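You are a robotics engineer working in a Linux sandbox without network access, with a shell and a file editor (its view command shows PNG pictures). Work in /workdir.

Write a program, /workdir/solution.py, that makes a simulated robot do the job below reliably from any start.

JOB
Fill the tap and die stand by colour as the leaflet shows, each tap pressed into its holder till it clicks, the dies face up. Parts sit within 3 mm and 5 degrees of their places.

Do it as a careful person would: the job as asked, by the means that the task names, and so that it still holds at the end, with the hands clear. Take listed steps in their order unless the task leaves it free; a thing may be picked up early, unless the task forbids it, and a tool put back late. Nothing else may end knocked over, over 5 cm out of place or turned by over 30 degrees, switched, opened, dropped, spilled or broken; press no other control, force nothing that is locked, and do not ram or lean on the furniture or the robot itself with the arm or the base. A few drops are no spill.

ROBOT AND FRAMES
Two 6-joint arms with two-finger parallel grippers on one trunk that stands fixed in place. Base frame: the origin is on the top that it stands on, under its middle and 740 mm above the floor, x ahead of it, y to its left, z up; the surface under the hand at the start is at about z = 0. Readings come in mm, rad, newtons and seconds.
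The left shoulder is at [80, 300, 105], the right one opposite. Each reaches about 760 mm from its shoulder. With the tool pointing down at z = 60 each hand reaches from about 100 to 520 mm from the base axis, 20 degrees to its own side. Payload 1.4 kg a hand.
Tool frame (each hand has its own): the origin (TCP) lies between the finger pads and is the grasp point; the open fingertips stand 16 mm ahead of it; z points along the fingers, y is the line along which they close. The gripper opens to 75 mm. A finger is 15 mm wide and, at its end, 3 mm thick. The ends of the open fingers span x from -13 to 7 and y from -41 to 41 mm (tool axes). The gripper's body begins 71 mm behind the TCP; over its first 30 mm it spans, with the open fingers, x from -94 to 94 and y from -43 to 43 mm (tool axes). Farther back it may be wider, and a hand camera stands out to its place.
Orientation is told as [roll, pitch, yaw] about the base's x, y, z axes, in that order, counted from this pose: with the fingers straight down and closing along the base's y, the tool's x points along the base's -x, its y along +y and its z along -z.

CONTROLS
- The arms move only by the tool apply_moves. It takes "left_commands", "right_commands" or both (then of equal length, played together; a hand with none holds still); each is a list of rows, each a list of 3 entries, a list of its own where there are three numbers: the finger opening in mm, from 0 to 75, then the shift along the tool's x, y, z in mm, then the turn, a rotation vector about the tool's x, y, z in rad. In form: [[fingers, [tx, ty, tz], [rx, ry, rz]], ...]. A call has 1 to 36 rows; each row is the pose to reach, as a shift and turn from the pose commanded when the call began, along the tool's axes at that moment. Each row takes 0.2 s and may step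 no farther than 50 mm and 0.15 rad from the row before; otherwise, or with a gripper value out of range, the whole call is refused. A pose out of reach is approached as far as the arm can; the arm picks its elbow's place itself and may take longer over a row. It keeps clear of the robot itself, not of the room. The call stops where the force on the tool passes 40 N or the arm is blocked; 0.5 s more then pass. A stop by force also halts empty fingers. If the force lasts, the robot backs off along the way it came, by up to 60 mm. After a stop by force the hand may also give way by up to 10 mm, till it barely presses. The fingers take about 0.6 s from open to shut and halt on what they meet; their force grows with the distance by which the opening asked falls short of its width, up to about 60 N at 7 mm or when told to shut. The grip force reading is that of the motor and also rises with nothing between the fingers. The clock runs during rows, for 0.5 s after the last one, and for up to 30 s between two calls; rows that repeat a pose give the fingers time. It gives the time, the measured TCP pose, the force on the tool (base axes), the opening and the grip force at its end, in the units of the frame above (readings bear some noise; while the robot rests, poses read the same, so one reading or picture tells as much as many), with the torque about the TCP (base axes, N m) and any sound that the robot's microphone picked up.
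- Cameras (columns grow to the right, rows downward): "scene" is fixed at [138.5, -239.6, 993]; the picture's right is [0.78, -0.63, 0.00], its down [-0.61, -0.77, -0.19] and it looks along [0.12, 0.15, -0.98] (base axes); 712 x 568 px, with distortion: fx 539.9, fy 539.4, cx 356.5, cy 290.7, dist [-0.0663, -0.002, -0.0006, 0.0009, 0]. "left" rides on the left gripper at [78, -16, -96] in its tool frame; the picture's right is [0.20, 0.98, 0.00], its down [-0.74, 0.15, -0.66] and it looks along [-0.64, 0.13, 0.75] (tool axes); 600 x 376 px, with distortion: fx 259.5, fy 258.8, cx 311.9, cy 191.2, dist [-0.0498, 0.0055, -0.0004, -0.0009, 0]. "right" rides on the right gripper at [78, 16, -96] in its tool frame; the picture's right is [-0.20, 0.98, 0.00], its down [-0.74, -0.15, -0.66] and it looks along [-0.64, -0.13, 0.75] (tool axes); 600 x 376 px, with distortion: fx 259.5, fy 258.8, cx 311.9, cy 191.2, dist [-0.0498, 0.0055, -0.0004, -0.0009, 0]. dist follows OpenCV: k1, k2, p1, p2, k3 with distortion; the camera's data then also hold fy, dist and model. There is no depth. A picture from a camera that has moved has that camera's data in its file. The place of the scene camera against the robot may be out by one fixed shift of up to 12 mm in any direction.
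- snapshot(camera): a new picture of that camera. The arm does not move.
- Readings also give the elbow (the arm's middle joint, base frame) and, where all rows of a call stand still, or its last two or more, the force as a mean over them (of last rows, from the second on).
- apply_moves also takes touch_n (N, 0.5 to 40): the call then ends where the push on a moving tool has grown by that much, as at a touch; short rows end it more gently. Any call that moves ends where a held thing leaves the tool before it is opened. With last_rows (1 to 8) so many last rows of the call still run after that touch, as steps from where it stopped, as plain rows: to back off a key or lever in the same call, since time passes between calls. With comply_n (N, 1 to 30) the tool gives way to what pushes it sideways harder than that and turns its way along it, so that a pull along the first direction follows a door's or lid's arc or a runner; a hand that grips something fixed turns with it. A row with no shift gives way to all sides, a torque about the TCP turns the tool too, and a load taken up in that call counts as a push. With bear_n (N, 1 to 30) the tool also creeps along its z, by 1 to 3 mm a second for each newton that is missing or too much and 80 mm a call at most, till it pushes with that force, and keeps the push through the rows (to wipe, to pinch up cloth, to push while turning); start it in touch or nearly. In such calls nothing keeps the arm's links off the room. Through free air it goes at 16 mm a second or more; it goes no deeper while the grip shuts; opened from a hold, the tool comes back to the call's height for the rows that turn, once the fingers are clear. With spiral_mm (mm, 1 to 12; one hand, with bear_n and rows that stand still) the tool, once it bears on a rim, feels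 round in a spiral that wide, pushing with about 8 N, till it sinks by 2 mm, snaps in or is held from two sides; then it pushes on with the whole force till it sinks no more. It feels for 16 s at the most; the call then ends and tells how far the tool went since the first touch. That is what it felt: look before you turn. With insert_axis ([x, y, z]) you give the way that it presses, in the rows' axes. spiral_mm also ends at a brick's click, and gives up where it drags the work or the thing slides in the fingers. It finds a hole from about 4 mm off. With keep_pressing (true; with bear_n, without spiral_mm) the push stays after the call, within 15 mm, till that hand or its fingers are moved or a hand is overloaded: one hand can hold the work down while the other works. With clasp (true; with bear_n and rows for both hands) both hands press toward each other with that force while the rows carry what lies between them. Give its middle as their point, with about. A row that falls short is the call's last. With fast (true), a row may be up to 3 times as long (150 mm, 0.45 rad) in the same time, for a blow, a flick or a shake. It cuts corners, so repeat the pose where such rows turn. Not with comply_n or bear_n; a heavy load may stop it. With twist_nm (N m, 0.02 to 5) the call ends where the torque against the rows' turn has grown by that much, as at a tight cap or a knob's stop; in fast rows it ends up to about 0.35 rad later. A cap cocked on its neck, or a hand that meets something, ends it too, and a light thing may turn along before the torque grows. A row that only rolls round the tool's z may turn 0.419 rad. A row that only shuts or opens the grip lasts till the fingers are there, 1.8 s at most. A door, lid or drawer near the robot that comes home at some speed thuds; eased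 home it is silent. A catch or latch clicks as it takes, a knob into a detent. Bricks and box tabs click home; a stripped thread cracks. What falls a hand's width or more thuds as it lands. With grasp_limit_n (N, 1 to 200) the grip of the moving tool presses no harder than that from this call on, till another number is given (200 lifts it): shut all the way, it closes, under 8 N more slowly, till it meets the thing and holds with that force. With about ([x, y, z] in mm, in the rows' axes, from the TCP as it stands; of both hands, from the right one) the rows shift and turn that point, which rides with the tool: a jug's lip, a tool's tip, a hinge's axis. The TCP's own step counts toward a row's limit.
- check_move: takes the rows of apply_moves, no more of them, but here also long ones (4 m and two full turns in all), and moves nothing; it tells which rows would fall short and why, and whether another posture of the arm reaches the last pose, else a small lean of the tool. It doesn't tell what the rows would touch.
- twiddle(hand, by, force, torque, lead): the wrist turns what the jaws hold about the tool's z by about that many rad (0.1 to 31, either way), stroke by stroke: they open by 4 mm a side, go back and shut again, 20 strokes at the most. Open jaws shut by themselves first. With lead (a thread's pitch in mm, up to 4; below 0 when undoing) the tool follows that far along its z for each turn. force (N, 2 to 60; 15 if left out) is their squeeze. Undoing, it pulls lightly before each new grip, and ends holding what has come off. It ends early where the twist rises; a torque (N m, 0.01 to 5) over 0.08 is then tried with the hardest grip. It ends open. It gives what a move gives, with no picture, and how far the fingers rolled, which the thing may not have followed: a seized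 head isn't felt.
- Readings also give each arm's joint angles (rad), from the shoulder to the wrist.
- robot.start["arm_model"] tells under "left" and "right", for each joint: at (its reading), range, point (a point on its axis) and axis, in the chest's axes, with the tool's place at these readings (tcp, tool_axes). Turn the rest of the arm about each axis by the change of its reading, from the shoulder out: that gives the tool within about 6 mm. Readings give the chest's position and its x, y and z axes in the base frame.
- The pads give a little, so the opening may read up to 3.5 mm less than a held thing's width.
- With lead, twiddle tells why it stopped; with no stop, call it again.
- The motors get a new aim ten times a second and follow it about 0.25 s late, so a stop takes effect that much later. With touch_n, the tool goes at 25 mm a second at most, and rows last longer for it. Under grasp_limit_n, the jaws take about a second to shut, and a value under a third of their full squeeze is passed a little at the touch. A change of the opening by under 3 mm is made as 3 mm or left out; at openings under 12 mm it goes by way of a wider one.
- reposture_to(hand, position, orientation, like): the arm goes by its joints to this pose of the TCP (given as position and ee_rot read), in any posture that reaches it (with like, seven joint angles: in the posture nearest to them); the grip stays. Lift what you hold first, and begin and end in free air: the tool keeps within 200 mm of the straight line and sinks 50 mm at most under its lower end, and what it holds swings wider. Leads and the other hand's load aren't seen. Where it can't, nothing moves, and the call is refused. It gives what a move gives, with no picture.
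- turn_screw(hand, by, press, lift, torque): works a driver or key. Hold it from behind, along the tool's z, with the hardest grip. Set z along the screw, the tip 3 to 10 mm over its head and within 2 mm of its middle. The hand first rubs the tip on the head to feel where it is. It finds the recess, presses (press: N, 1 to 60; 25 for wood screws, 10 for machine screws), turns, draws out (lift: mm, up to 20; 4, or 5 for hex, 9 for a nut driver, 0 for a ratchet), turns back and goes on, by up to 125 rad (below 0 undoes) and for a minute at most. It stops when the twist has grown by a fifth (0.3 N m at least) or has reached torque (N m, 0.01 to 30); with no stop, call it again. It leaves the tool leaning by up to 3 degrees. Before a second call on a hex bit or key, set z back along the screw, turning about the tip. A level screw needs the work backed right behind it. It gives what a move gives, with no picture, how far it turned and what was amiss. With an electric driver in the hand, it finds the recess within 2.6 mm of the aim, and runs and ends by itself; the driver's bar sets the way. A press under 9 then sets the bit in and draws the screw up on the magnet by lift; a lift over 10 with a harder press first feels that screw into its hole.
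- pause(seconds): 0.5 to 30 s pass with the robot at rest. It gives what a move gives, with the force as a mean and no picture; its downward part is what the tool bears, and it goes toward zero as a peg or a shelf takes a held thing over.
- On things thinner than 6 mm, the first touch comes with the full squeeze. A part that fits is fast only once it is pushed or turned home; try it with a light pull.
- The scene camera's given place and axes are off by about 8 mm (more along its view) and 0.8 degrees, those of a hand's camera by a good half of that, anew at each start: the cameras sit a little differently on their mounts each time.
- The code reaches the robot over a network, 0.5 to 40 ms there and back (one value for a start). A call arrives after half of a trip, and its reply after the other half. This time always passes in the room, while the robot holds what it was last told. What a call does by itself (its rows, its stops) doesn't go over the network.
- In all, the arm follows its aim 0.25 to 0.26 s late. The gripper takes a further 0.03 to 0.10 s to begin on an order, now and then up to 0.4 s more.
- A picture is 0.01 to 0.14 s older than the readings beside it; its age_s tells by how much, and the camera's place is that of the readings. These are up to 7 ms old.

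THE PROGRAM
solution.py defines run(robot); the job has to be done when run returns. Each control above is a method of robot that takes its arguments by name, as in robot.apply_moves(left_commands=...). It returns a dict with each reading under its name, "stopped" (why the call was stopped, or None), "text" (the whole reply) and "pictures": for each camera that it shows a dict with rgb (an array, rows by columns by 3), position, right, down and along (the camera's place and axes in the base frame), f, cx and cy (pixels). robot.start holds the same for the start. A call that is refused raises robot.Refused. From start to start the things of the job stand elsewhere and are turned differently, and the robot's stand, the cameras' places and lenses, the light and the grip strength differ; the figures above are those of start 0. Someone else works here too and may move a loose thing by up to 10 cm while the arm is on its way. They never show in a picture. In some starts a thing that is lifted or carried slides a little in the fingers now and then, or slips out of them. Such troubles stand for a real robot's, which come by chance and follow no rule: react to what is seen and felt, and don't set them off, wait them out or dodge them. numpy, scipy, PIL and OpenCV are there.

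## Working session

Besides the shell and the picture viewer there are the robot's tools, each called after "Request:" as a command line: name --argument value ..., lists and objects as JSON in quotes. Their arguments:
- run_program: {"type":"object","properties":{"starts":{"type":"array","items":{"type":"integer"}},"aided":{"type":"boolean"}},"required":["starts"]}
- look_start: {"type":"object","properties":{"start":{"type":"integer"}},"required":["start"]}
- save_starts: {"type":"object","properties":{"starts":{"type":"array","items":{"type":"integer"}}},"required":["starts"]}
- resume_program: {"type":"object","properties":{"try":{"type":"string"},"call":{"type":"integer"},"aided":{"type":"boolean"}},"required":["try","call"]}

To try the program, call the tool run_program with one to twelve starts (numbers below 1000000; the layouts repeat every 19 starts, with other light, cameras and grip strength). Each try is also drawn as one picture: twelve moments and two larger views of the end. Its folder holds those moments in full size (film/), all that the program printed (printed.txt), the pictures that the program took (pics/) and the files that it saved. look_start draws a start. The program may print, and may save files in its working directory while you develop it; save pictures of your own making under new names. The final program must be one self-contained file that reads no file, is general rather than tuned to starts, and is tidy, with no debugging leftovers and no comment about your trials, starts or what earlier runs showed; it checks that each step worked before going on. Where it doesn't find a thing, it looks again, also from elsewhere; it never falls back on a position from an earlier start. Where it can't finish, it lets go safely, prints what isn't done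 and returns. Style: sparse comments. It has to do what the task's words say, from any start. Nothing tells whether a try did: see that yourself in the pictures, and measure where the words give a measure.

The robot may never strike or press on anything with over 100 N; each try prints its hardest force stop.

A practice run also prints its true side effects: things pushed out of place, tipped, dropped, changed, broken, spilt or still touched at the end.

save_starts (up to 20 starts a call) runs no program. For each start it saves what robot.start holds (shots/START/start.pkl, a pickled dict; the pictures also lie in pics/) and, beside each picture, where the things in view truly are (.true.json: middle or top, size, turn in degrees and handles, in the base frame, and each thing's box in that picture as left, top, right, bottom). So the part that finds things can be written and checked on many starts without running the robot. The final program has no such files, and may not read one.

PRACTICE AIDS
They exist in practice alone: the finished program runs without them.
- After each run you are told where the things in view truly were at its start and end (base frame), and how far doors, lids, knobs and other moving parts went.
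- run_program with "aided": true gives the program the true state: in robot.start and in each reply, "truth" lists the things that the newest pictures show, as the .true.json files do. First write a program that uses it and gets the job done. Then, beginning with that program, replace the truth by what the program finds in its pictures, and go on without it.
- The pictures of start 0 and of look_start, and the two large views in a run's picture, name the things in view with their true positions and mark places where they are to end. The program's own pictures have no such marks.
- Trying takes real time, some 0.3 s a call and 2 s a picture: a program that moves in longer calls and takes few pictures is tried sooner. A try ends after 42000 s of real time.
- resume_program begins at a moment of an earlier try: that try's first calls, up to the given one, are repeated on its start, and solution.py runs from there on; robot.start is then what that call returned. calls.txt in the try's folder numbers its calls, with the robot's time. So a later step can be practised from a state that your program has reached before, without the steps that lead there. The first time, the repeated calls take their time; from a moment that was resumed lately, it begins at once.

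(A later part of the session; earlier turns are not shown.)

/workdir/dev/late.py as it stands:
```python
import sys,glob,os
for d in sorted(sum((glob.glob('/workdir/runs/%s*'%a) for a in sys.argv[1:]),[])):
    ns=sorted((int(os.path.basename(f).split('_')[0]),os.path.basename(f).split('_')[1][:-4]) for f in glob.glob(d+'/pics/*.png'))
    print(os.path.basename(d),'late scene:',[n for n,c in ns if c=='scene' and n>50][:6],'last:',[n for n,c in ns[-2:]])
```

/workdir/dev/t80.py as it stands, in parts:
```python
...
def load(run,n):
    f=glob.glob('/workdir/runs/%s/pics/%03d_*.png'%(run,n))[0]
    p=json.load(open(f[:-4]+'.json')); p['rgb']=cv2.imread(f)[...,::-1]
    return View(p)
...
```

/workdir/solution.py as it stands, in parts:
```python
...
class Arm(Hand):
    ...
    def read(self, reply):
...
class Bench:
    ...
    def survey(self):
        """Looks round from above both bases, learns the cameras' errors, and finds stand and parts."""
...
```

```bash
cd /workdir && pgrep -af python; df -h /workdir /tmp | cat; free -m; cmp solution.py tmp/final_v9.py && echo same; python3 dev/late.py 039; ls; ls tries | tail -20 2>/dev/null
```

```text
Filesystem      Size  Used Avail Use% Mounted on
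/dev/vda        252G   18G   64G  22% /
/dev/vda        252G   18G   64G  22% /
               total        used        free      shared  buff/cache   available
Mem:            3984         381        3554          13         289        3603
Swap:              0           0           0
same
039_start437 late scene: [] last: [47, 48]
039_start438 late scene: [] last: [47, 48]
039_start439 late scene: [] last: [47, 48]
039_start440 late scene: [] last: [480, 482]
039_start441 late scene: [] last: [47, 48]
039_start442 late scene: [] last: [735, 737]
039_start443 late scene: [] last: [47, 48]
039_start444 late scene: [] last: [47, 48]
039_start445 late scene: [] last: [47, 48]
039_start446 late scene: [] last: [539, 541]
dev
pics
runs
shots
solution.py
src
start0
tmpls: cannot access 'tries': No such file or directory
```

```bash
cd /workdir && ls runs | tail -14; for d in runs/039_start437 runs/039_start438 runs/039_start440; do echo == $d; ls $d; ls $d/pics | tail -4; tail -5 $d/calls.txt; cat $d/printed.txt | tail; done
```

```text
036_start419
036_start425
037_start425
038_start425
039_start437
039_start438
039_start439
039_start440
039_start441
039_start442
039_start443
039_start444
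039_start445
039_start446
== runs/039_start437
pics
printed.txt
solution.py
047_right.json
047_right.png
048_scene.json
048_scene.png
== runs/039_start438
pics
printed.txt
solution.py
047_right.json
047_right.png
048_scene.json
048_scene.png
== runs/039_start440
calls.txt
film
film.png
pics
printed.txt
solution.py
480_right.json
480_right.png
482_right.json
482_right.png
439 708.4 s apply_moves
440 708.6 s snapshot
441 711.7 s apply_moves
442 711.9 s snapshot
443 715.0 s apply_moves
All dies, holders and taps are in place.tail: cannot open 'runs/039_start437/calls.txt' for reading: No such file or directory
tail: cannot open 'runs/039_start438/calls.txt' for reading: No such file or directory
```

```bash
cd /workdir && export OMP_NUM_THREADS=1 OPENBLAS_NUM_THREADS=1; cat dev/ends.py; cat dev/late.py; ls runs/039_start442; cat runs/039_start442/printed.txt; ls runs/039_start442/pics | grep png | tr '\n' ' '
```

```text
import sys,cv2,glob,os,numpy as np
ims=[]
for d in sorted(sum((glob.glob('/workdir/runs/%s*'%a) for a in sys.argv[1:]),[])):
    fs=sorted(glob.glob(d+'/pics/*.png'),key=lambda f:int(os.path.basename(f).split('_')[0]))[-2:]
    for f in fs:
        im=np.ascontiguousarray(cv2.imread(f)[::-1,::-1][96:376,100:500])
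        im=cv2.resize(im,(400,280))
        cv2.putText(im,d[-3:],(5,20),0,0.7,(0,255,255),2); ims.append(im)
while len(ims)%4: ims.append(ims[0]*0)
cv2.imwrite('/workdir/tmp/a.png',np.vstack([np.hstack(ims[i:i+4]) for i in range(0,len(ims),4)]))
import sys,glob,os
for d in sorted(sum((glob.glob('/workdir/runs/%s*'%a) for a in sys.argv[1:]),[])):
    ns=sorted((int(os.path.basename(f).split('_')[0]),os.path.basename(f).split('_')[1][:-4]) for f in glob.glob(d+'/pics/*.png'))
    print(os.path.basename(d),'late scene:',[n for n,c in ns if c=='scene' and n>50][:6],'last:',[n for n,c in ns[-2:]])
calls.txt
film
film.png
pics
printed.txt
solution.py
All dies, holders and taps are in place.
000_left.png 000_right.png 000_scene.png 002_left.png 005_left.png 007_left.png 008_scene.png 010_left.png 013_left.png 015_left.png 016_scene.png 018_left.png 021_left.png 023_left.png 024_scene.png 026_right.png 029_right.png 031_right.png 032_scene.png 034_right.png 037_right.png 039_right.png 040_scene.png 042_right.png 045_right.png 047_right.png 048_scene.png 054_left.png 057_left.png 059_left.png 062_left.png 066_left.png 074_left.png 077_left.png 084_left.png 087_left.png 089_left.png 091_left.png 093_left.png 097_left.png 108_right.png 110_right.png 112_right.png 115_right.png 118_right.png 121_right.png 126_right.png 132_right.png 138_left.png 140_left.png 144_left.png 146_left.png 149_left.png 160_right.png 162_right.png 164_right.png 166_right.png 170_right.png 176_right.png 183_right.png 187_left.png 189_left.png 191_left.png 193_left.png 198_left.png 202_left.png 204_left.png 211_left.png 216_right.png 218_right.png 222_right.png 225_right.png 230_right.png 232_right.png 234_right.png 236_right.png 240_right.png 250_right.png 252_right.png 260_right.png 262_right.png 265_right.png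 270_right.png 273_right.png 283_right.png 285_right.png 287_right.png 290_right.png 293_right.png 296_right.png 299_right.png 303_right.png 306_right.png 312_right.png 317_right.png 324_right.png 327_right.png 329_right.png 337_right.png 344_right.png 351_right.png 354_right.png 359_right.png 361_right.png 368_right.png 374_right.png 381_right.png 389_right.png 399_right.png 404_right.png 407_right.png 415_right.png 421_right.png 430_right.png 439_right.png 441_right.png 443_right.png 445_right.png 448_right.png 453_right.png 457_right.png 467_right.png 471_right.png 473_right.png 475_right.png 477_right.png 480_right.png 488_right.png 490_right.png 499_right.png 501_right.png 503_right.png 505_right.png 507_right.png 510_right.png 518_right.png 521_right.png 530_right.png 532_right.png 534_right.png 541_right.png 544_right.png 546_right.png 551_right.png 552_left.png 558_right.png 559_left.png 563_right.png 564_left.png 585_right.png 586_left.png 590_right.png 591_left.png 597_right.png 598_left.png 611_right.png 614_right.png 616_right.png 621_right.png 623_right.png 627_right.png 628_left.png 632_right.png 633_left.png 637_right.png 638_left.png 653_right.png 655_right.png 657_right.png 659_right.png 661_right.png 665_right.png 666_left.png 669_right.png 670_left.png 674_right.png 675_left.png 678_right.png 679_left.png 694_right.png 696_right.png 698_right.png 700_right.png 702_right.png 706_right.png 707_left.png 710_right.png 711_left.png 716_right.png 717_left.png 733_right.png 735_right.png 737_right.png 
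```

```bash
cd /workdir && sed -n 40,60p runs/039_start440/calls.txt; for d in runs/039_start4*; do echo $d $(stat -c '%y' $d/pics/000_scene.png $d/pics/048_scene.png | cut -c12-19) $(ls -t $d/pics | head -1); done; wc -l solution.py; grep -n "^def \|^class \|^    def " solution.py | head -250
```

```text
40 59.3 s apply_moves
41 59.5 s snapshot
42 59.8 s snapshot
43 91.8 s apply_moves
44 95.8 s apply_moves
45 95.9 s snapshot
46 98.0 s apply_moves
47 98.6 s snapshot
48 100.2 s apply_moves
49 101.3 s apply_moves
50 101.5 s snapshot
51 103.2 s apply_moves
52 103.6 s snapshot
53 105.2 s apply_moves
54 113.9 s apply_moves
55 115.5 s apply_moves
56 115.7 s snapshot
57 117.2 s apply_moves
58 117.4 s snapshot
59 118.9 s apply_moves
60 120.0 s apply_moves
runs/039_start437 00:00:00 00:00:00 000_left.json
runs/039_start438 00:00:00 00:00:00 000_left.json
runs/039_start439 00:00:00 00:00:00 000_left.json
runs/039_start440 00:00:00 00:00:00 000_left.json
runs/039_start441 00:00:00 00:00:00 000_left.json
runs/039_start442 00:00:00 00:00:00 000_left.json
runs/039_start443 00:00:00 00:00:00 000_left.json
runs/039_start444 00:00:00 00:00:00 000_left.json
runs/039_start445 00:00:00 00:00:00 000_left.json
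runs/039_start446 00:00:00 00:00:00 000_left.json
2251 solution.py
22:class Snag(Exception):
28:def unit(v):
32:def cross(a, b):
37:def norm(v):
41:def rot(v):
45:def rotvec(R):
49:def pose(R=None, p=(0, 0, 0)):
57:def inv(T):
61:def at(T, P):
65:def shifted(T, d):
69:def nudged(T, x):
73:def flat(x, y, z=0.0, yaw=0.0):
77:def tool_rot(yaw, tilt):
82:def turn_onto(a, b):
87:def angle(a, b):
91:def between(A, B, f):
95:def frame(y, z):
100:def upright(T):
104:def lying(T):
108:def endwise(held):
116:class Chain:
121:    def __init__(self, model, chest):
133:    def links(self, q):
142:    def frames(self, Q):
153:    def fk(self, q):
156:    def jacobian(self, q, point=(0, 0, 0)):
160:    def ik(self, T):
178:    def postures(self, poses):
182:    def margin(self, q):
185:    def weight(self, q):
199:def ramp(x, a, b):
203:def colour_maps(rgb):
221:def sample(image, uv, smooth=cv2.INTER_LINEAR):
228:class View:
231:    def __init__(self, picture):
244:    def eye(self):
247:    def project(self, P, T=None):
258:    def sees(self, uv, border=3):
263:    def without(self, hulls):
272:    def blobs(self, colour):
280:    def kind_at(self, kind, uv):
285:    def scale(self, p):
292:def edges(P, along, out, kind, side=1):
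299:def line(a, b, out, kind, n, side=1):
306:def spokes(n):
312:def circle(centre, r, kind, n, side=1):
317:def rectangle(centre, hx, hy, kind, nx, ny):
323:def limbs(eye, r, z0, z1, kind, n):
334:def facing(rows, eye):
338:def blocked(P, eye, r, z0, z1):
350:def drum(eye, r, z0, z1, kind, n, m, side=1):
362:def stripe(eye, r, z0, z1, kind, n):
376:def toe(tilt):
381:class Part:
384:    def __init__(self, colour):
387:    def grasp(self, T, R):
394:    def span(self, held):
398:    def laid(self, x, y, z, yaw, sag=0):
403:    def lowest(self, T):
406:    def painted_at(self, p, R, eye):
412:    def likeness(self, view, T):
415:    def visible(self, rows, eye):
422:class Die(Part):
425:    def __init__(self, colour):
433:    def bite(self, T, tilt):
436:    def turned_over(self, T):
439:    def lettering(self, view, T):
446:    def outline(self, eye):
458:class Holder(Part):
463:    def __init__(self, colour):
468:    def bite(self, T, tilt):
471:    def outline(self, eye):
488:class Tap(Part):
491:    def __init__(self, colour):
500:    def bite(self, T, tilt):
503:    def outline(self, eye):
509:    def likeness(self, view, T):
520:class Plinth:
525:class Stand:
529:    def label(self, colour):
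532:    def outline(self, eye):
542:def pixel_normals(view, T, rows):
550:def exposed(view, shape, T, others=()):
567:def contrast(view, rows, p, n, step):
581:def trace(view, T, rows, reach):
599:def scan(view, shape, T, shifts, others=()):
608:def best_shift(view, shape, T, shifts, others=()):
612:def disc(radius, step):
618:class Fit:
621:    def __init__(self, view, shape, T, spread, others=(), reaches=(5, 3, 2)):
646:class Fingers:
652:    def __init__(self, gap):
655:    def outline(self, eye):
664:    def hulls(self):
672:    def balls(self):
686:def annulus(inner, outer):
693:def patches(view, kind, z, radii, lonely=1):
704:def peaks(score, places, count, allowed):
713:def spots(view, kind, z, radii, lonely=1, count=3, allowed=True):
719:def attitudes(step):
725:def find_stand(view, stand):
746:class Camera:
749:    def __init__(self):
753:    def camera(self, state):
756:    def sensitivity(self, state, p):
760:def rigid_sensitivity(T, p):
766:class Hand:
771:    def __init__(self, start, side):
781:    def x(self):
785:    def x(self, x):
790:    def mount(self):
793:    def terms(self, q, way):
798:    def true_joints(self, q, way):
801:    def camera(self, state):
804:    def sensitivity(self, state, p):
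809:    def fit_mount(self, views):
828:    def mask(self, view, gap):
835:class Arm(Hand):
843:    def __init__(self, robot, side):
851:    def read(self, reply):
863:    def posture(self):
867:    def T(self):
870:    def lookout(self, heading, radius, z, turn, tilt):
876:    def parking(self):
879:    def readings_for(self, q):
882:    def spring(self, q, force, point):
886:    def sag(self, q):
889:    def commands(self, poses, opening):
894:    def allows(self, T):
906:    def send(self, aims):
926:    def follow(self, path, free=True):
949:    def run(self, corners):
959:    def slide(self, T, step=12.0, free=True):
967:    def pulse(self, step):
977:    def settle(self, point, goal, sideways, upward, along=UP, tries=5):
998:    def descent(self, point):
1003:    def dip(self, point, z):
1008:    def press(self, point, first, last):
1013:    def grip(self, opening):
1017:    def balls(self, Q, gap, held=None):
1032:    def bones(self, Q):
1039:def cover(shape):
1049:class Thing:
1052:    def __init__(self, shape, T):
1056:class Sighting:
1060:    def __init__(self, thing, fit):
1070:def adjust(sightings, rounds=5):
1102:class Ground:
1106:    def __init__(self):
1110:    def carve(self, view):
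1123:    def explain(self, T, half, rounding, height=0):
1129:    def near_bare(self, P, reach=35):
1133:    def distance(self, P):
1145:def box_distance(P, T, half, height):
1150:def part_distance(P, shape, T):
1159:def line_distance(P, a, b):
1167:class Bench:
1175:    def __init__(self, robot):
1181:    def picture(self, arm=None):
1188:    def aimed(self, view):
1202:    def others(self, shape):
1205:    def forget(self, shape):
1208:    def match(self, view, shape, T, reach, spread=(0.005, 0.005, 0.005, 5, 5, 3), others=None):
1223:    def leeway(self, shape, T):
1232:    def sure(fit):
1236:    def sight_stand(self, view, reach, others=()):
1242:    def look(self, arm, held=None):
1257:    def merit(self, views, shape, T, reach):
1271:    def refine(self, views, shape, T):
1284:    def rested(self, views, shape, T):
1297:    def plausible(self, shape, T):
1302:    def hunt(self, views, shape, allowed):
1325:    def standing(self, views, shape, allowed):
1338:    def discover(self, views, shape):
1343:    def locate(self, views, shape, guess=None):
1354:    def find_rack(self, views, taps):
1381:    def calibrate(self, views, reach):
1397:    def chart(self, views):
1402:    def explain(self):
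1418:    def home(self, shape):
1422:    def on_stand(self, p):
1425:    def room(self, P, shape):
1434:    def survey(self):
1474:class Move:
1477:    def __init__(self, cost, arm, grasp, held, target):
1481:def opening(shape, held):
1485:def backed(T, distance):
1489:class Planner:
1495:    def __init__(self, bench):
1499:    def clearance(self, arm, Q, gap, held=None, skip=(), onto=None):
1526:    def costs(self, arm, lines, gap, skip, onto):
1544:    def lift(self, shape, T):
1549:    def line(self, shape, T, G):
1554:    def hidden(self, shape, T, eyes):
1563:    def best_line(self, arm, shape, T, tool_pose):
1585:    def grasps(self, arm, shape, T):
1599:    def placing(self, arm, shape, held, target):
1618:    def direct(self, shape, T, target, limit=np.inf):
1629:    def free_spots(self, shape, count=6):
1642:    def cheapest(self, shape, T, stations):
1652:    def next_move(self, shape):
1670:    def choose(self, shape):
1679:    def spare(self, arm, shape, held):
1685:    def vantages(self, arm, point, slopes, distances, turns=(0, 20, -20, 45, -45)):
1696:    def route(self, arm, goal, gap, held=None):
1736:class Job:
1741:    def __init__(self, robot):
1748:    def other(self, arm):
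1751:    def travel(self, arm, T):
1758:    def park(self, arm):
1763:    def visit(self, arm, poses):
1775:    def spot(self, arm, shape, reach):
1784:    def glance(self, point, turns=(0, 20, -20, 45, -45), distances=(270, 330), far_arm=False):
1794:    def search(self, shape):
1816:    def note(self, shape, T, views):
1828:    def read_face(self, die):
1844:    def in_hand(self, view, level=False):
1869:    def sight_seat(self):
1888:    def second_sight(self, holder, seat, held, eye):
1914:    def seated(self, view, shape):
1926:    def verify(self, arm, shape):
1942:    def inspect(self):
1956:    def pick(self, shape, move):
1992:    def close_on(self, shape, move, T):
2022:    def withdraw(self, arm, shape, held):
2028:    def put(self, target):
2062:    def levelled(self, held, p):
2067:    def align(self, offset):
2086:    def call_witness(self):
2093:    def dismiss_witness(self):
2097:    def insert(self):
2120:    def nest(self, rim, held, anyway):
2133:    def enter(self, rim, foot):
2143:    def sink(self, rim, held):
2153:    def click(self, point):
2165:    def lose(self):
2171:    def recover(self):
2181:    def abandon(self):
2191:    def fill(self, shape, dearest):
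2220:    def work(self):
2235:    def finish(self):
2245:def run(robot):
```

```bash
cd /workdir && python3 dev/ends.py 039_start440 039_start442 039_start446; dmesg 2>/dev/null | tail -5
```

```text
(no output)
```

View /workdir/tmp/a.png

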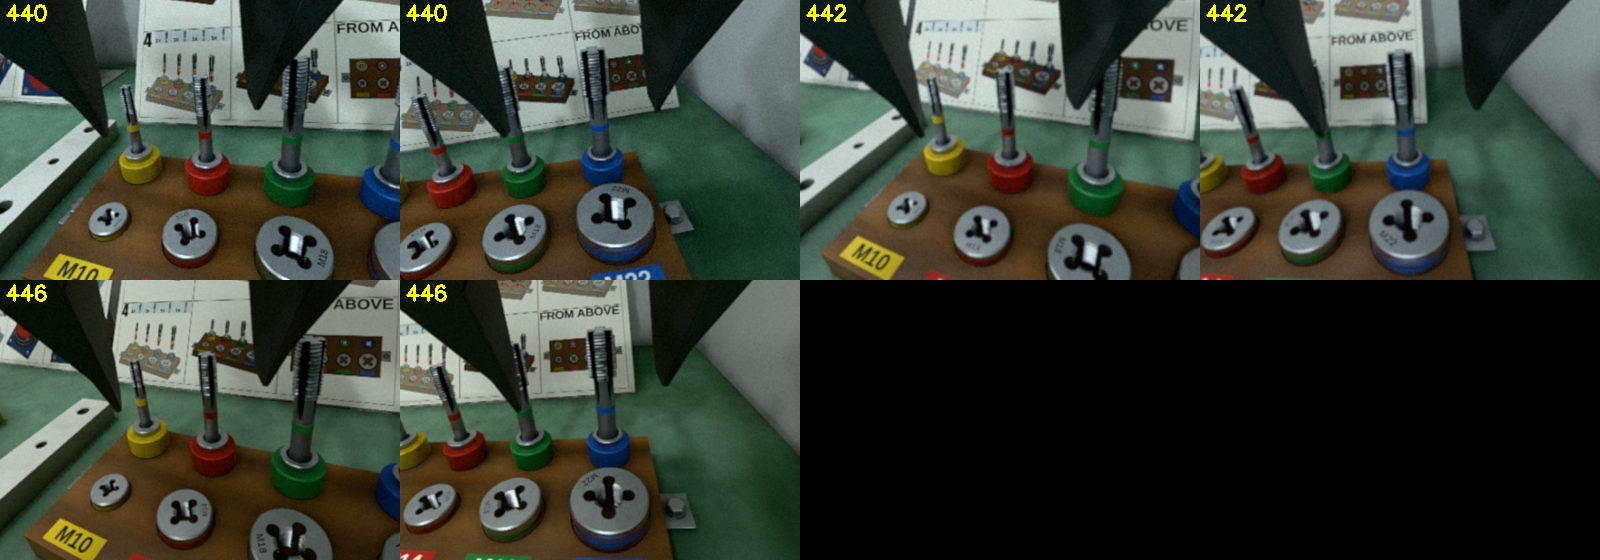

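```bash
cd /workdir && ls dev; sed -n 1165,1472p solution.py
```

```text
arm1.py
both.sh
cam0.py
drops.py
e1.py
e10.py
e11.py
e12.py
e13.py
e14.py
e15.py
e16.py
e17.py
e18.py
e2.py
e3.py
e4.py
e5.py
e6.py
e7.py
e8.py
e9.py
ed.py
ends.py
final.py
kin0.py
late.py
lib.py
lib8.py
mk.sh
n.sh
pics.py
pp.py
rec.py
shapefit.py
smoke.py
sum.py
sv.py
t1.py
t10.py
t11.py
t12.py
t13.py
t14.py
t15.py
t16.py
t17.py
t18.py
t19.py
t2.py
t20.py
t21.py
t22.py
t23.py
t24.py
t25.py
t26.py
t27.py
t28.py
t3.py
t30.py
t31.py
t32.py
t33.py
t34.py
t35.py
t36.py
t37.py
t38.py
t39.py
t4.py
t40.py
t41.py
t42.py
t43.py
t5.py
t50.py
t51.py
t52.py
t53.py
t54.py
t55.py
t56.py
t57.py
t58.py
t59.py
t6.py
t60.py
t61.py
t62.py
t63.py
t64.py
t65.py
t66.py
t67.py
t68.py
t69.py
t7.py
t70.py
t71.py
t72.py
t73.py
t74.py
t75.py
t76.py
t77.py
t78.py
t8.py
t80.py
t81.py
t82.py
t83.py
t84.py
t85.py
t86.py
t87.py
t88.py
t89.py
t89o.py
t9.py
# ---------------------------------------------------------------- what is where

class Bench:
    """The robot's knowledge of the bench, kept up from its pictures."""
    RACK_HALF, RACK_HEIGHT, PITCH = np.array([125.0, 24.0]), 27.0, 65.0
    # Look-out poses about an arm's base: inward heading, radius, height, turn, tilt, finger opening.
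    LOOKOUTS = ((0, 280, 170, 0, 15, 75), (5, 200, 170, -50, 5, 55), (10, 150, 155, 0, -3, 75), (30, 240, 190, 0, 20, 30),
                (55, 190, 170, 50, 4, 75), (55, 270, 195, 0, 20, 10), (45, 320, 185, -50, 20, 45), (15, 300, 180, 50, 15, 75),
                (15, 200, 190, 0, 10, 75))

    def __init__(self, robot):
        self.robot, self.scene, self.ground = robot, Camera(), Ground()
        self.arms = [Arm(robot, side) for side in ("right", "left")]
        self.shapes = [kind(colour) for kind in (Die, Holder, Tap) for colour in range(4)]
        self.things, self.last_seen, self.sightings, self.stand, self.rack = {}, {}, [], None, None

    def picture(self, arm=None):
        name = arm.side if arm else "scene"
        view = View(self.robot.snapshot(camera=name)["pictures"][name])
        view.source, view.state, view.gap = (arm, (arm.q, arm.way), arm.gap) if arm else (self.scene, view.T, None)
        view.arms = [(other, other.posture, other.gap) for other in self.arms if other is not arm]
        return self.aimed(view)

    def aimed(self, view):
        """Gives a picture its camera's present estimate, and masks the robot in it."""
        view.T = view.source.camera(view.state)
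        view.open[:] = 1
        if view.source is not self.scene:
            view.source.mask(view, view.gap)
        for arm, q, gap in view.arms:
            centres, radii = arm.balls(q[None], gap)
            balls = list(zip(centres[0], radii)) + [(p, r) for a, b, r in arm.bones(q[None]) for p in np.linspace(a[0], b[0], 8)]
            for p, r in balls:
                if (p - view.eye) @ view.T[:3, 2] > 0.6 * np.linalg.norm(p - view.eye):
                    cv2.circle(view.open, view.project(p).round().astype(int).tolist(), int(r * view.scale(p)), 0, -1)
        return view

    def others(self, shape):
        return [(s, t.T) for s, t in self.things.items() if s is not shape]

    def forget(self, shape):
        self.last_seen[shape] = self.things.pop(shape).T[:3, 3]

    def match(self, view, shape, T, reach, spread=(0.005, 0.005, 0.005, 5, 5, 3), others=None):
        """Fits a shape to a picture within reach of the pose T."""
        others = self.others(shape) if others is None else others
        d = T[:3, 3] - view.eye
        if isinstance(shape, Part):
            if d @ view.T[:3, 2] < 0.5 * norm(d):
                return Fit(view, shape, T, spread, reaches=())
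            if upright(T) and (isinstance(shape, Tap) or self.on_stand(T[:3, 3])):
                others = others + [(Plinth, flat(*T[:2, 3]))]
        if reach:
            step = np.clip(1.6 / view.scale(T[:3, 3]), reach / 20, reach / 2)
            T = best_shift(view, shape, T, disc(reach, step), others)
        back = np.kron(np.eye(2), T[:3, :3].T)
        return Fit(view, shape, T, back @ np.diag(np.square(spread)) @ back.T, others, (4, 3, 2))

    def leeway(self, shape, T):
        """How far a resting part's pose may differ from T, as turns about and shifts along the base's axes."""
        if lying(T):
            return (0.02, 0.02, 0.05, 4, 4, 2) if isinstance(shape, Die) else (0.06, 0.06, 0.12, 4, 4, 2)
        if self.on_stand(T[:3, 3]):
            return 0.04, 0.04, 0.005, 4, 4, 2.5
        return 0.005, 0.005, 0.005, 4, 4, 0.6 if isinstance(shape, Tap) else 2

    @staticmethod
    def sure(fit):
        enough = {Stand: 60, Die: 24, Holder: 26, Tap: 15}[type(fit.shape)] * (0.4 if fit.support > 0.85 else 1)
        return fit.support > 0.5 and fit.count > enough

    def sight_stand(self, view, reach, others=()):
        fit = self.match(view, self.stand.shape, self.stand.T, reach, [0.02] * 3 + [6] * 3, self.others(None) + list(others))
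        if self.sure(fit):
            self.sightings.append(Sighting(self.stand, fit))
            return fit

    def look(self, arm, held=None):
        """Takes a picture with a hand's camera, and learns from all that it shows."""
        view = self.picture(arm)
        carried = [(held[0], arm.T @ held[1])] if held else []
        self.sightings = [s for s in self.sightings if s.source is not arm or np.abs(s.state[0] - arm.q).max() > 0.07]
        self.sight_stand(view, 6, carried)
        for shape, thing in self.things.items():
            if view.scale(thing.T[:3, 3]) > 0.9 and not self.on_stand(thing.T[:3, 3]) and thing.T[2, 2] > 0.99:
                fit = self.match(view, shape, thing.T, 7, others=self.others(shape) + carried)
                if self.sure(fit):
                    self.sightings.append(Sighting(thing, fit))
        adjust(self.sightings, 1)
        self.ground.carve(self.aimed(view))
        return view

    def merit(self, views, shape, T, reach):
        """How strongly the pictures speak for a part at T, and where they put it."""
        total, weights, sum_p = 0.0, 1e-6, T[:3, 3] * 1e-6
        for view in views:
            size = view.scale(T[:3, 3])
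            if size < 0.42 or not view.sees(view.project(at(T, UP * shape.height / 2))):
                continue
            fit = self.match(view, shape, T, reach)
            weight = fit.shown * min(size, 1.2)
            total += weight * np.clip(fit.support - 0.45, -0.1, 1)
            if self.sure(fit):
                weights, sum_p = weights + weight ** 2, sum_p + weight ** 2 * fit.T[:3, 3]
        return total, shifted(T, (sum_p / weights - T[:3, 3]) * (1, 1, 0))

    def refine(self, views, shape, T):
        """One pose from several pictures, each of which may be a little out."""
        for reach in (8, 3, 0):
            H, g = np.diag(1 / np.square([0.25] * 3 + [10] * 3)), np.zeros(6)
            for view in views:
                fit = self.match(view, shape, T, reach, [0.07] * 3 + [4] * 3)
                if fit.support > 0.35:
                    info = np.linalg.inv(np.linalg.inv(fit.info + np.eye(6) * 1e-4) + np.diag(np.square([0.015] * 3 + [1.2] * 3)))
                    D = inv(T) @ fit.T
                    H, g = H + info, g + info @ np.r_[rotvec(D[:3, :3]), D[:3, 3]]
            T = nudged(T, np.linalg.solve(H, g))
        return T

    def rested(self, views, shape, T):
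        """The pose near T in which a part rests on a flat top or in a seat, unless the pictures show it leaning."""
        T = self.refine(views, shape, T)
        mark, ends = at(T, UP * shape.mark), [UP * 0, UP * shape.height]
        levels = (Stand.height, shape.place[2]) if self.on_stand(mark) else (0, shape.rest)
        poses = [flat(*mark[:2], z) for z in levels]
        poses += [shape.laid(*mark[:2], levels[0], np.arctan2(T[1, 2], T[0, 2]), sag) for sag in shape.sags]
        misses = [norm(at(P, ends) - at(T, ends)).max() + shape.slim * norm(P[:3, 2] - T[:3, 2]) / 2 for P in poses]
        level, leaning = poses[np.argmin(misses)], shifted(T, UP * max(-shape.lowest(T), 0))
        if min(misses) < 4 or min(misses) < 14 and self.merit(views, shape, level, 8)[0] > 0.6 * self.merit(views, shape, T, 8)[0]:
            return level
        return leaning

    def plausible(self, shape, T):
        """Whether a part at T is clear of the known things, and has something to rest on."""
        low, room = shape.lowest(T), self.room(at(T, [UP * shape.mark]), shape)[0]
        return room > 1 and (low < 12 or low < 50 and room < shape.height - shape.mark + shape.radius)

    def hunt(self, views, shape, allowed):
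        """Poses in which a fallen part may be: at each unexplained patch of its colour, the attitude that shows best."""
        known = [at(self.stand.T, rectangle(self.stand.shape.label(shape.colour), 15, 31, 0, 2, 2)[:, :3])]
        known += [at(T, np.vstack([(r + 3) * spokes(12)[0] + UP * z for z in (z0 - 2, z1 + 2)]))
                  for other, T in self.others(shape) if other.colour == shape.colour for r, z0, z1 in other.solids]
        shifts, guesses = disc(0.3 * shape.slim + 1.6, 0.15 * shape.slim + 0.75), []
        for view in views:
            for ray, area in view.without(known).blobs(shape.colour):
                depth = (25 - view.eye[2]) / min(ray[2], -0.01)
                p = view.eye + depth * ray
                if view.focal[0] < 0.42 * depth or not 0.15 < area * depth ** 2 / shape.paint < 2.5 or not allowed(p):
                    continue
                poses = [shape.painted_at(p, R, view.eye) for R in attitudes(shape.turn_step)]
                poses.sort(key=lambda T: -scan(view, shape, T, shifts).max() * shape.likeness(view, T))
                poses = [shifted(T, ray * (z - shape.lowest(T)) / ray[2]) for T in poses[:12] for z in (0, 8, 17, 26.5, 36, 46)]
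                scored = [(sum(scan(v, shape, T, shifts).max() * shape.likeness(v, T) for v in views) * (1 - T[2, 3] / 400), T)
                          for T in poses if self.plausible(shape, T)]
                guesses += sorted(scored, key=lambda g: -g[0])[:6]
        for _, T in sorted(guesses, key=lambda g: -g[0])[:20]:
            T = self.rested([view for view in views if view.scale(T[:3, 3]) > 0.42], shape, T)
            if self.plausible(shape, T):
                yield T

    def standing(self, views, shape, allowed):
        """Places, with their merits, where a part may stand on the bench or in the rack."""
        guesses, tried = [], []
        for view in views:
            for p in spots(view, *shape.spot, allowed=allowed):
                fit = self.match(view, shape, flat(p[0], p[1], shape.rest), 12)
                if fit.support > 0.4:
                    guesses.append((fit.count, flat(*fit.T[:2, 3], shape.rest)))
        for _, T in sorted(guesses, key=lambda g: -g[0]):
            if len(tried) < 5 and all(norm(T[:3, 3] - t[:3, 3]) > 12 for _, t in tried):
                tried.append(self.merit(views, shape, T, 8))
        return tried

    def discover(self, views, shape):
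        merit, T = max(self.standing(views, shape, self.ground.near_bare(FIELD)), key=lambda t: t[0], default=(0, None))
        if merit > 0.15:
            self.things[shape] = Thing(shape, T)

    def locate(self, views, shape, guess=None):
        """The merit and pose of the best sign of a part, however it lies: anywhere, or at and round a guess."""

        def allowed(P):
            return self.ground.near_bare(P, 35) & (guess is None or norm((P - at(guess, UP * shape.mark))[..., :2]) < 70)

        tried, poses = self.standing(views, shape, allowed(FIELD)), list(self.hunt(views, shape, allowed))
        for T in poses + [guess] * (guess is not None and bool(self.plausible(shape, guess))):
            tried.append((0.85 * self.merit(views, shape, T, 8)[0] * np.mean([shape.likeness(view, T) for view in views]), T))
        return max(tried, key=lambda t: t[0], default=(0, None))

    def find_rack(self, views, taps):
        """Finds the white rack round any tap that was found, then looks for the others in its holes."""
        seeds = [self.things[tap].T[:2, 3] for tap in taps if tap in self.things]
        yaws = np.radians(range(0, 360, 2))
        poses = [flat(*p, 0, yaw) @ flat(x * self.PITCH, 0) for p in seeds for x in (0.5, 1.5) for yaw in yaws]
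        if not poses:
            return
        poses += [self.rack] * (self.rack is not None)
        top = np.array([(x, y, self.RACK_HEIGHT) for x in range(-117, 118, 13) for y in (-17, 17)])
        beside = np.vstack([top * (1, 1.9, 1), [(x, y, self.RACK_HEIGHT) for x in (-136, 136) for y in range(-16, 17, 4)]])
        score = np.zeros(len(poses))
        for points, weight in ((top, 1), (beside, -0.7)):
            P = np.array([at(T, points) for T in poses])
            for view in views:
                uv = view.project(P)
                score += weight * ((view.kind_at(STEEL, uv) - 0.5) * view.sees(uv)).mean(1)
        if self.rack is not None and score[-1] > score.max() - 0.15 * len(views):
            return
        self.rack = poses[score.argmax()]
        holes = [self.rack @ flat(x * self.PITCH, 0, Tap.rest) for x in (-1.5, -0.5, 0.5, 1.5)]
        for tap in taps:
            if tap not in self.things or min(norm((self.things[tap].T - T)[:2, 3]) for T in holes) > 10:
                self.things.pop(tap, None)
                merit, T = max((self.merit(views, tap, flat(*T[:3, 3]), 8) for T in holes), key=lambda m: m[0])
                if merit > 0.15:
                    self.things[tap] = Thing(tap, T)

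    def calibrate(self, views, reach):
        self.sightings = []
        for view in views:
            self.aimed(view)
            if not self.sight_stand(view, min(reach, 25)) and view.first:
                self.sightings.append(Sighting(self.stand, view.first))
            wide = view.source is not self.scene and view.source is not self.arms[0]
            for thing in self.things.values():
                if view.scale(thing.T[:3, 3]) > 0.42:
                    fit = self.match(view, thing.shape, thing.T, reach if wide else min(reach, 10))
                    if self.sure(fit):
                        self.sightings.append(Sighting(thing, fit))
        adjust(self.sightings)
        for view in views:
            self.aimed(view)

    def chart(self, views):
        self.ground = Ground()
        for view in views:
            self.ground.carve(view)

    def explain(self):
        """Takes what is known by its shape, and the room that the arms themselves take up, out of the height map."""
        if self.rack is not None:
            self.ground.explain(self.rack, self.RACK_HALF, 16)
        self.ground.explain(self.stand.T, Stand.half, 12)
        self.ground.explain(self.stand.T, Stand.half + (-45, 30), 10, 10)
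        self.ground.explain(flat(-30, 20), (50, 420), 10, 60)
        for arm in self.arms:
            self.ground.explain(flat(*arm.chain.base), (40, 100), 10, 10)
            self.ground.explain(flat(*arm.chain.base), 0, 125, 10)
            for lookout in self.LOOKOUTS:
                self.ground.explain(flat(*arm.lookout(*lookout[:5])[:2, 3]), 0, 110, lookout[2] - 30)
        for shape, thing in self.things.items():
            for z in np.linspace(0, shape.height, 5):
                self.ground.explain(flat(*at(thing.T, UP * z)[:2]), 0, shape.radius + 12)

    def home(self, shape):
        """Where a part belongs."""
        return flat(*at(self.stand.T, shape.place))

    def on_stand(self, p):
        return (np.abs(at(inv(self.stand.T), p)[:2]) < Stand.half).all()

    def room(self, P, shape):
        """How far some points are from stand, rack and the other parts."""
        room = box_distance(P, self.stand.T, Stand.half, Stand.height)
        if self.rack is not None:
            room = np.minimum(room, box_distance(P, self.rack, self.RACK_HALF, self.RACK_HEIGHT))
        for other, T in self.others(shape):
            room = np.minimum(room, part_distance(P, other, T))
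        return room

    def survey(self):
        """Looks round from above both bases, learns the cameras' errors, and finds stand and parts."""
        views, self.rack = [], None
        for arm in self.arms[::-1]:
            for i, lookout in enumerate(self.LOOKOUTS):
                arm.opening = lookout[5]
                arm.run([arm.chain.ik(arm.lookout(*lookout[:5]))])
                views += [self.picture(source) for source in [arm] + [None] * (i in (2, 5, 8))]
        for arm in self.arms:
            arm.fit_mount([(view, view.gap) for view in views if view.source is arm])
        stand = Stand()
        for view in views:
            fit = find_stand(self.aimed(view), stand)
            view.first = fit if fit and self.sure(fit) else None
        fits = [view.first for view in views if view.first]
        if not fits:
            return False
        middle = min(fits, key=lambda f: sum(np.linalg.norm(f.T[:3, 3] - g.T[:3, 3]) for g in fits)).T
        self.stand = Thing(stand, flat(*middle[:2, 3], 0, np.arctan2(middle[1, 0], middle[0, 0])))
        adjust([Sighting(self.stand, fit) for fit in fits if np.linalg.norm(fit.T[:3, 3] - middle[:3, 3]) < 90])
        self.calibrate(views, 12)
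        trusted = [view for view in views if view.source is not self.arms[1]]
        self.chart(trusted)
        for shape in self.shapes:
            self.discover(trusted[::2], shape)
        self.calibrate(views, 35)
        self.calibrate(views, 10)
        self.chart(views)
        for shape in self.shapes:
            self.things.pop(shape, None)
            self.discover(views, shape)
        self.find_rack(views, self.shapes[8:])
        self.calibrate(views, 6)
        self.chart(views)
        self.explain()
        return True


# ---------------------------------------------------------------- planning
```

```bash
cd /workdir && cat dev/sv.py; cat dev/rec.py; ls runs/038_start425 runs/037_start425; sed -n 195,290p solution.py
```

```text
exec(open('/workdir/dev/lib.py').read())
import multiprocessing as mp
def one(d):
    run=d.split('/')[-1]; n=int(run.split('start')[1]); t=time.time()
    b=Bench(Replay(run)); logs={}
    disc0=Bench.discover
    def disc1(s,views,shape,*a,**k):
        r=disc0(s,views,shape,*a,**k); logs[shape]=s.log; return r
    b.discover=lambda *a,**k: disc1(b,*a,**k)
    if not b.survey(): return run+' NO STAND'
    tr=TRUTH[n%19]
    E={s:b.things[s].T[:2,3]-tr[tname(s)]['centre'][:2] for s in b.shapes if s in b.things}
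    m=np.median(list(E.values()),0)
    out=f'{run} L{n%19} {time.time()-t:.0f}s shift {m.round(0)} worst {max(norm(e-m) for e in E.values()):.0f} '
    out+='rack %s'%(b.rack[:2,3]-m-np.mean([tr[tname(s)]['centre'][:2] for s in b.shapes[8:]],0)).round(0)
    for s in b.shapes:
        L=sorted([x[0] for x in logs[s] if s not in E or x[0]==max(y[0] for y in logs[s]) or norm(x[1]-b.things[s].T[:2,3])>20],reverse=True)+[0,0]
        if s not in E or norm(E[s]-m)>6 or L[0]<0.5 or L[1]>0.5*L[0]: out+=f' [{s.name} {None if s not in E else (E[s]-m).round(0)} {[(float(a),b_.tolist()) for a,b_ in sorted(logs[s],key=lambda x:-x[0])[:3]]}]'
    del b.discover; job=Job.__new__(Job); job.bench=b; job.planner=Planner(b); b.robot=None
    for a in b.arms: a.robot=None
    b.views=None; b.ground.field=None
    _P(open(f'/workdir/tmp/b{n}.pkl','wb')).dump(job)
    return out
if __name__=='__main__':
    ds=[d for a in sys.argv[1:] for d in sorted(glob.glob(f'/workdir/runs/{a}*'))]
    with mp.get_context('fork').Pool(2) as p:
        for o in p.imap(one,ds): print(o,flush=True)


import pickle, time, traceback
np.set_printoptions(precision=1, suppress=True, linewidth=200)
class Recorder:
    def __init__(s, robot):
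        s.robot, s.start, s.Refused, s.log = robot, robot.start, robot.Refused, [('start', {}, robot.start)]
    def __getattr__(s, name):
        def call(**kw):
            r = getattr(s.robot, name)(**kw); s.log.append((name, kw, r)); return r
        return call
    def dump(s):
        pickle.dump(s.log, open('log.pkl', 'wb'))
REC = None; SHOWN = []; NOTES = []; T0 = time.time()
def say(*a):
    NOTES.append('%4d ' % (len(REC.log) - 1 if REC else 0) + ' '.join(str(round(x, 2) if isinstance(x, float) else x) for x in a))
def describe(G):
    return '(yaw %d tilt %d)' % (np.degrees(np.arctan2(-G[0, 1], G[1, 1])), round(np.degrees(np.arctan2(-G[2, 0], -G[2, 2]))))
def truth(shape):
    c, k = shape.name.split(); name = c + {'die': ' banded die', 'holder': ' tap holder', 'tap': ' ringed tap'}[k]
    for t in REC.log[-1][2].get('truth') or []:
        if t['name'] == name: say('  TRUE', name, t['centre'], 'tilt', t['tilt'], t['foot_top_z'])
def remark(r):
    ex = [l for l in r.get('text', '').split('\n') if not l.startswith(('left_', 'right_', 'chest', 'clock', 'head')) and 'joints allow' not in l and l.strip()]
    if REC and len(REC.log) > 1 and (ex or r.get('stopped')): say('REMARK', r.get('stopped'), ex)
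def compare(shape, T, rim):
    tr = {t['name']: t for t in REC.log[-1][2].get('truth') or []}
    c, k = shape.name.split()
    if k == 'tap' and c + ' ringed tap' in tr and c + ' tap holder' in tr:
        say('  ERR', np.array(tr[c + ' ringed tap']['centre']) - tr[c + ' tap holder']['centre'] - UP * 23 - (at(T, UP * shape.height / 2) - rim))
    name = c + {'die': ' banded die', 'holder': ' tap holder'}.get(k, '')
    if name in tr: say('  ERR', np.array(tr[name]['centre']) - at(T, UP * shape.height / 2), 'rim', rim)
def show(view, items, tag):
    SHOWN.append((len(REC.log) - 1, tag, view.T.copy(), [(s.name, T.copy()) for s, T in items]))
def finish():
    REC.dump(); pickle.dump(SHOWN, open('shown.pkl', 'wb')); open('notes.txt', 'w').write('\n'.join(NOTES) + '\n')
    print('real time %.0f' % (time.time() - T0))
class _P(pickle.Pickler):
    def persistent_id(s, o):
        if isinstance(o, type) and globals().get(o.__name__) is o and o.__module__ == Job.__module__: return o.__name__
        if type(o).__name__ in ('Recorder', 'Dropper') or getattr(o, '__name__', '') == 'watched': return 'REC'
class _U(pickle.Unpickler):
    def persistent_load(s, n): return globals()[n]
def save_state(job, folder='.'):
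    job.bench.views = None; field, job.bench.ground.field = job.bench.ground.field, None
    _P(open('%s/state_%d.pkl' % (folder, len(REC.log) - 1), 'wb')).dump(job)
    job.bench.ground.field = field
def load_state(path):
    job = _U(open(path, 'rb')).load()
    for a in job.bench.arms: a.came_by = a.q[None]
    for s in job.bench.shapes: s.__init__(s.colour)
    job.__dict__.setdefault('fallen', set())
    job.troubles = {}; job.__dict__.pop('travel', None)
    return job
runs/037_start425:
calls.txt
film
film.png
log.pkl
notes.txt
pics
printed.txt
shown.pkl
solution.py
state_42.pkl

runs/038_start425:
calls.txt
film
film.png
log.pkl
notes.txt
pics
printed.txt
shown.pkl
solution.py
state_42.pkl

YELLOW, RED, GREEN, BLUE, TABLE, WOOD, STEEL, LIGHT = range(8)


def ramp(x, a, b):
    return np.clip((x - a) / (b - a), 0, 1)


def colour_maps(rgb):
    """Per pixel, how much it looks like each material, after white balance."""
    log, value = np.log(rgb + 8), rgb.max(2)
    rg, gb = log[..., 0] - log[..., 1], log[..., 1] - log[..., 2]
    neutral = (np.abs(rg) < 0.16) & (np.abs(gb - 0.05) < 0.17) & (gb - rg < 0.3) & (value > 80) & (value < 245)
    cast = (np.median(rg[neutral]), np.median(gb[neutral])) if neutral.sum() > 1000 else (0, 0.06)
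    rg, gb, lit = rg - float(cast[0]), gb - float(cast[1]), ramp(value, 14, 28)
    yellow = ramp(gb - 1.4 * np.abs(rg), 0.1, 0.8)
    red = ramp(rg - 0.45 * np.maximum(gb, 0), 0.05, 0.55)
    # In deep shade the bench is a deeper green.
    green = ramp(np.minimum(-rg, 1.5 * gb) - 0.25 * ramp(value, 70, 38), 0.4, 0.9)
    blue = ramp(-rg - gb - 2 * np.maximum(gb, 0), 0.15, 0.9)
    table = ramp(np.minimum(-rg, 2 * gb), 0.06, 0.16) * (1 - green)
    wood = ramp(np.minimum(rg, gb), 0.1, 0.27) * ramp(np.maximum(red, yellow), 0.8, 0.3)
    steel = ramp(np.hypot(rg, gb), 0.24, 0.08) * ramp(value, 45, 70)
    return np.array([m * lit for m in (yellow, red, green, blue, table, wood, steel)] + [log.mean(2) * 1.5], np.float32)


def sample(image, uv, smooth=cv2.INTER_LINEAR):
    shape = uv.shape[:-1]
    uv = np.clip(uv, -3e4, 3e4).astype(np.float32).reshape(-1, shape[-1], 2)
    out = cv2.remap(image, uv, None, smooth, borderMode=cv2.BORDER_REPLICATE)
    return out.reshape(shape + image.shape[2:])


class View:
    """One picture with the pose of its camera."""

    def __init__(self, picture):
        self.rgb = cv2.GaussianBlur(np.asarray(picture["rgb"], np.float32), (0, 0), 0.7)
        self.maps = colour_maps(self.rgb)
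        self.size = np.array(self.rgb.shape[1::-1])
        self.focal = np.array([picture["f"], picture.get("fy", picture["f"])], float)
        self.centre = np.array([picture["cx"], picture["cy"]], float)
        self.dist = np.array(picture.get("dist", np.zeros(5)), float)
        axes = np.array([picture["right"], picture["down"], picture["along"]], float).T
        self.T = pose(Rotation.from_matrix(axes).as_matrix(), picture["position"])
        self.open = np.ones(self.rgb.shape[:2], np.uint8)
        self.source, self.state, self.plan = None, None, (None,)

    @property
    def eye(self):
        return self.T[:3, 3]

    def project(self, P, T=None):
        T = self.T if T is None else T
        X = (np.asarray(P, float) - T[:3, 3]) @ T[:3, :3]
        z = np.maximum(X[..., 2], 1e-3)
        x, y = X[..., 0] / z, X[..., 1] / z
        r2 = np.minimum(x * x + y * y, 4)
        k1, k2, p1, p2, k3 = self.dist
        g = 1 + r2 * (k1 + r2 * (k2 + r2 * k3))
        return np.stack([x * g + 2 * p1 * x * y + p2 * (r2 + 2 * x * x),
                         y * g + 2 * p2 * x * y + p1 * (r2 + 2 * y * y)], -1) * self.focal + self.centre

    def sees(self, uv, border=3):
        ok = ((uv >= border) & (uv < self.size - 1 - border)).all(-1)
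        ij = np.where(ok[..., None], uv, 0).round().astype(int)
        return ok & (self.open[ij[..., 1], ij[..., 0]] > 0)

    def without(self, hulls):
        """The same picture with some convex bodies masked."""
        view = copy.copy(self)
        view.open, view.plan = self.open.copy(), (None,)
        for P in hulls:
            if ((P - self.eye) @ self.T[:3, 2]).min() > 30:
                cv2.fillConvexPoly(view.open, cv2.convexHull(self.project(P).round().astype(np.int32)), 0)
        return view

    def blobs(self, colour):
        """The ray to each patch of paint, scaled to a depth of 1, and the patch's area at that depth."""
        paint = (self.maps[colour] > 0.55) & (self.rgb.max(2) > 90 * (colour == YELLOW)) & (self.open > 0)
        paint = cv2.morphologyEx(paint.astype(np.uint8), cv2.MORPH_CLOSE, np.ones((3, 3), np.uint8))
        stats, centres = cv2.connectedComponentsWithStats(paint)[2:]
        xy = cv2.undistortPoints((centres[:, None] - self.centre) / self.focal, np.eye(3), self.dist)[1:, 0]
        return zip(np.c_[xy, np.ones(len(xy))] @ self.T[:3, :3].T, stats[1:, cv2.CC_STAT_AREA] / self.focal.prod())

    def kind_at(self, kind, uv):
        uv = np.clip(uv, 0, self.size - 1.001)
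        uv[..., 1] += kind * self.size[1]
        return sample(self.maps.reshape(-1, self.size[0]), uv)

    def scale(self, p):
        """Pixels per millimetre at a point."""
        return self.focal[0] / max((p - self.eye) @ self.T[:3, 2], 20.0)


# ---------------------------------------------------------------- shapes
```

```bash
cd /workdir && export OMP_NUM_THREADS=1 OPENBLAS_NUM_THREADS=1; cat > dev/mem.py <<'EOF'
import sys,pickle,time,resource
src=open('/workdir/solution.py').read(); G={'__name__':'sol'}; exec(src,G)
log=pickle.load(open('/workdir/runs/%s/log.pkl'%sys.argv[1],'rb'))[:46]
base=resource.getrusage(resource.RUSAGE_SELF).ru_maxrss/1e3
class R:
    start=log[0][2]; i=0
    class Refused(Exception): pass
    def __getattr__(s,n):
        def call(**k):
            R.i+=1; assert log[R.i][0]==n,(R.i,n,log[R.i][0]); R.t=time.process_time(); return log[R.i][2]
        return call
print('base',base)
import tracemalloc
b=G['Bench'](R())
for name in 'calibrate chart discover find_rack explain'.split():
    def wrap(f,name=name):
        def g(*a,**k):
            t=time.process_time(); tracemalloc.reset_peak(); r=f(*a,**k); c,p=tracemalloc.get_traced_memory()
            acc.setdefault(name,[0,0]); acc[name][0]+=time.process_time()-t; acc[name][1]=max(acc[name][1],p/1e6); return r
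        return g
    setattr(b,name,wrap(getattr(b,name)))
acc={}
if len(sys.argv)>2: tracemalloc.start()
print(b.survey(), 'cpu after last call %.0f'%(time.process_time()-R.t), acc, tracemalloc.get_traced_memory())
print('peak',resource.getrusage(resource.RUSAGE_SELF).ru_maxrss/1e3)
EOF
python3 dev/mem.py 038_start425; python3 dev/mem.py 038_start425 t; ls runs | cut -d_ -f1 | uniq -c | tail -12
```

```text
base 120.124
True cpu after last call 32 {'calibrate': [8.234827103999999, 0], 'chart': [3.6961908089999964, 0], 'discover': [16.897393438999988, 0], 'find_rack': [0.32969451100000313, 0], 'explain': [0.10591356300000143, 0]} (0, 0)
peak 480.44
base 120.216
True cpu after last call 75 {'calibrate': [23.786575868000007, 355.09877], 'chart': [4.007622773999998, 346.122535], 'discover': [42.124275848, 349.936634], 'find_rack': [0.3521524960000022, 348.423541], 'explain': [0.10678595300001348, 339.334615]} (37512181, 339334615)
peak 478.684
      1 028
      1 029
      4 030
      4 031
      4 032
      4 033
      6 034
      9 035
      2 036
      1 037
      1 038
     10 039
```

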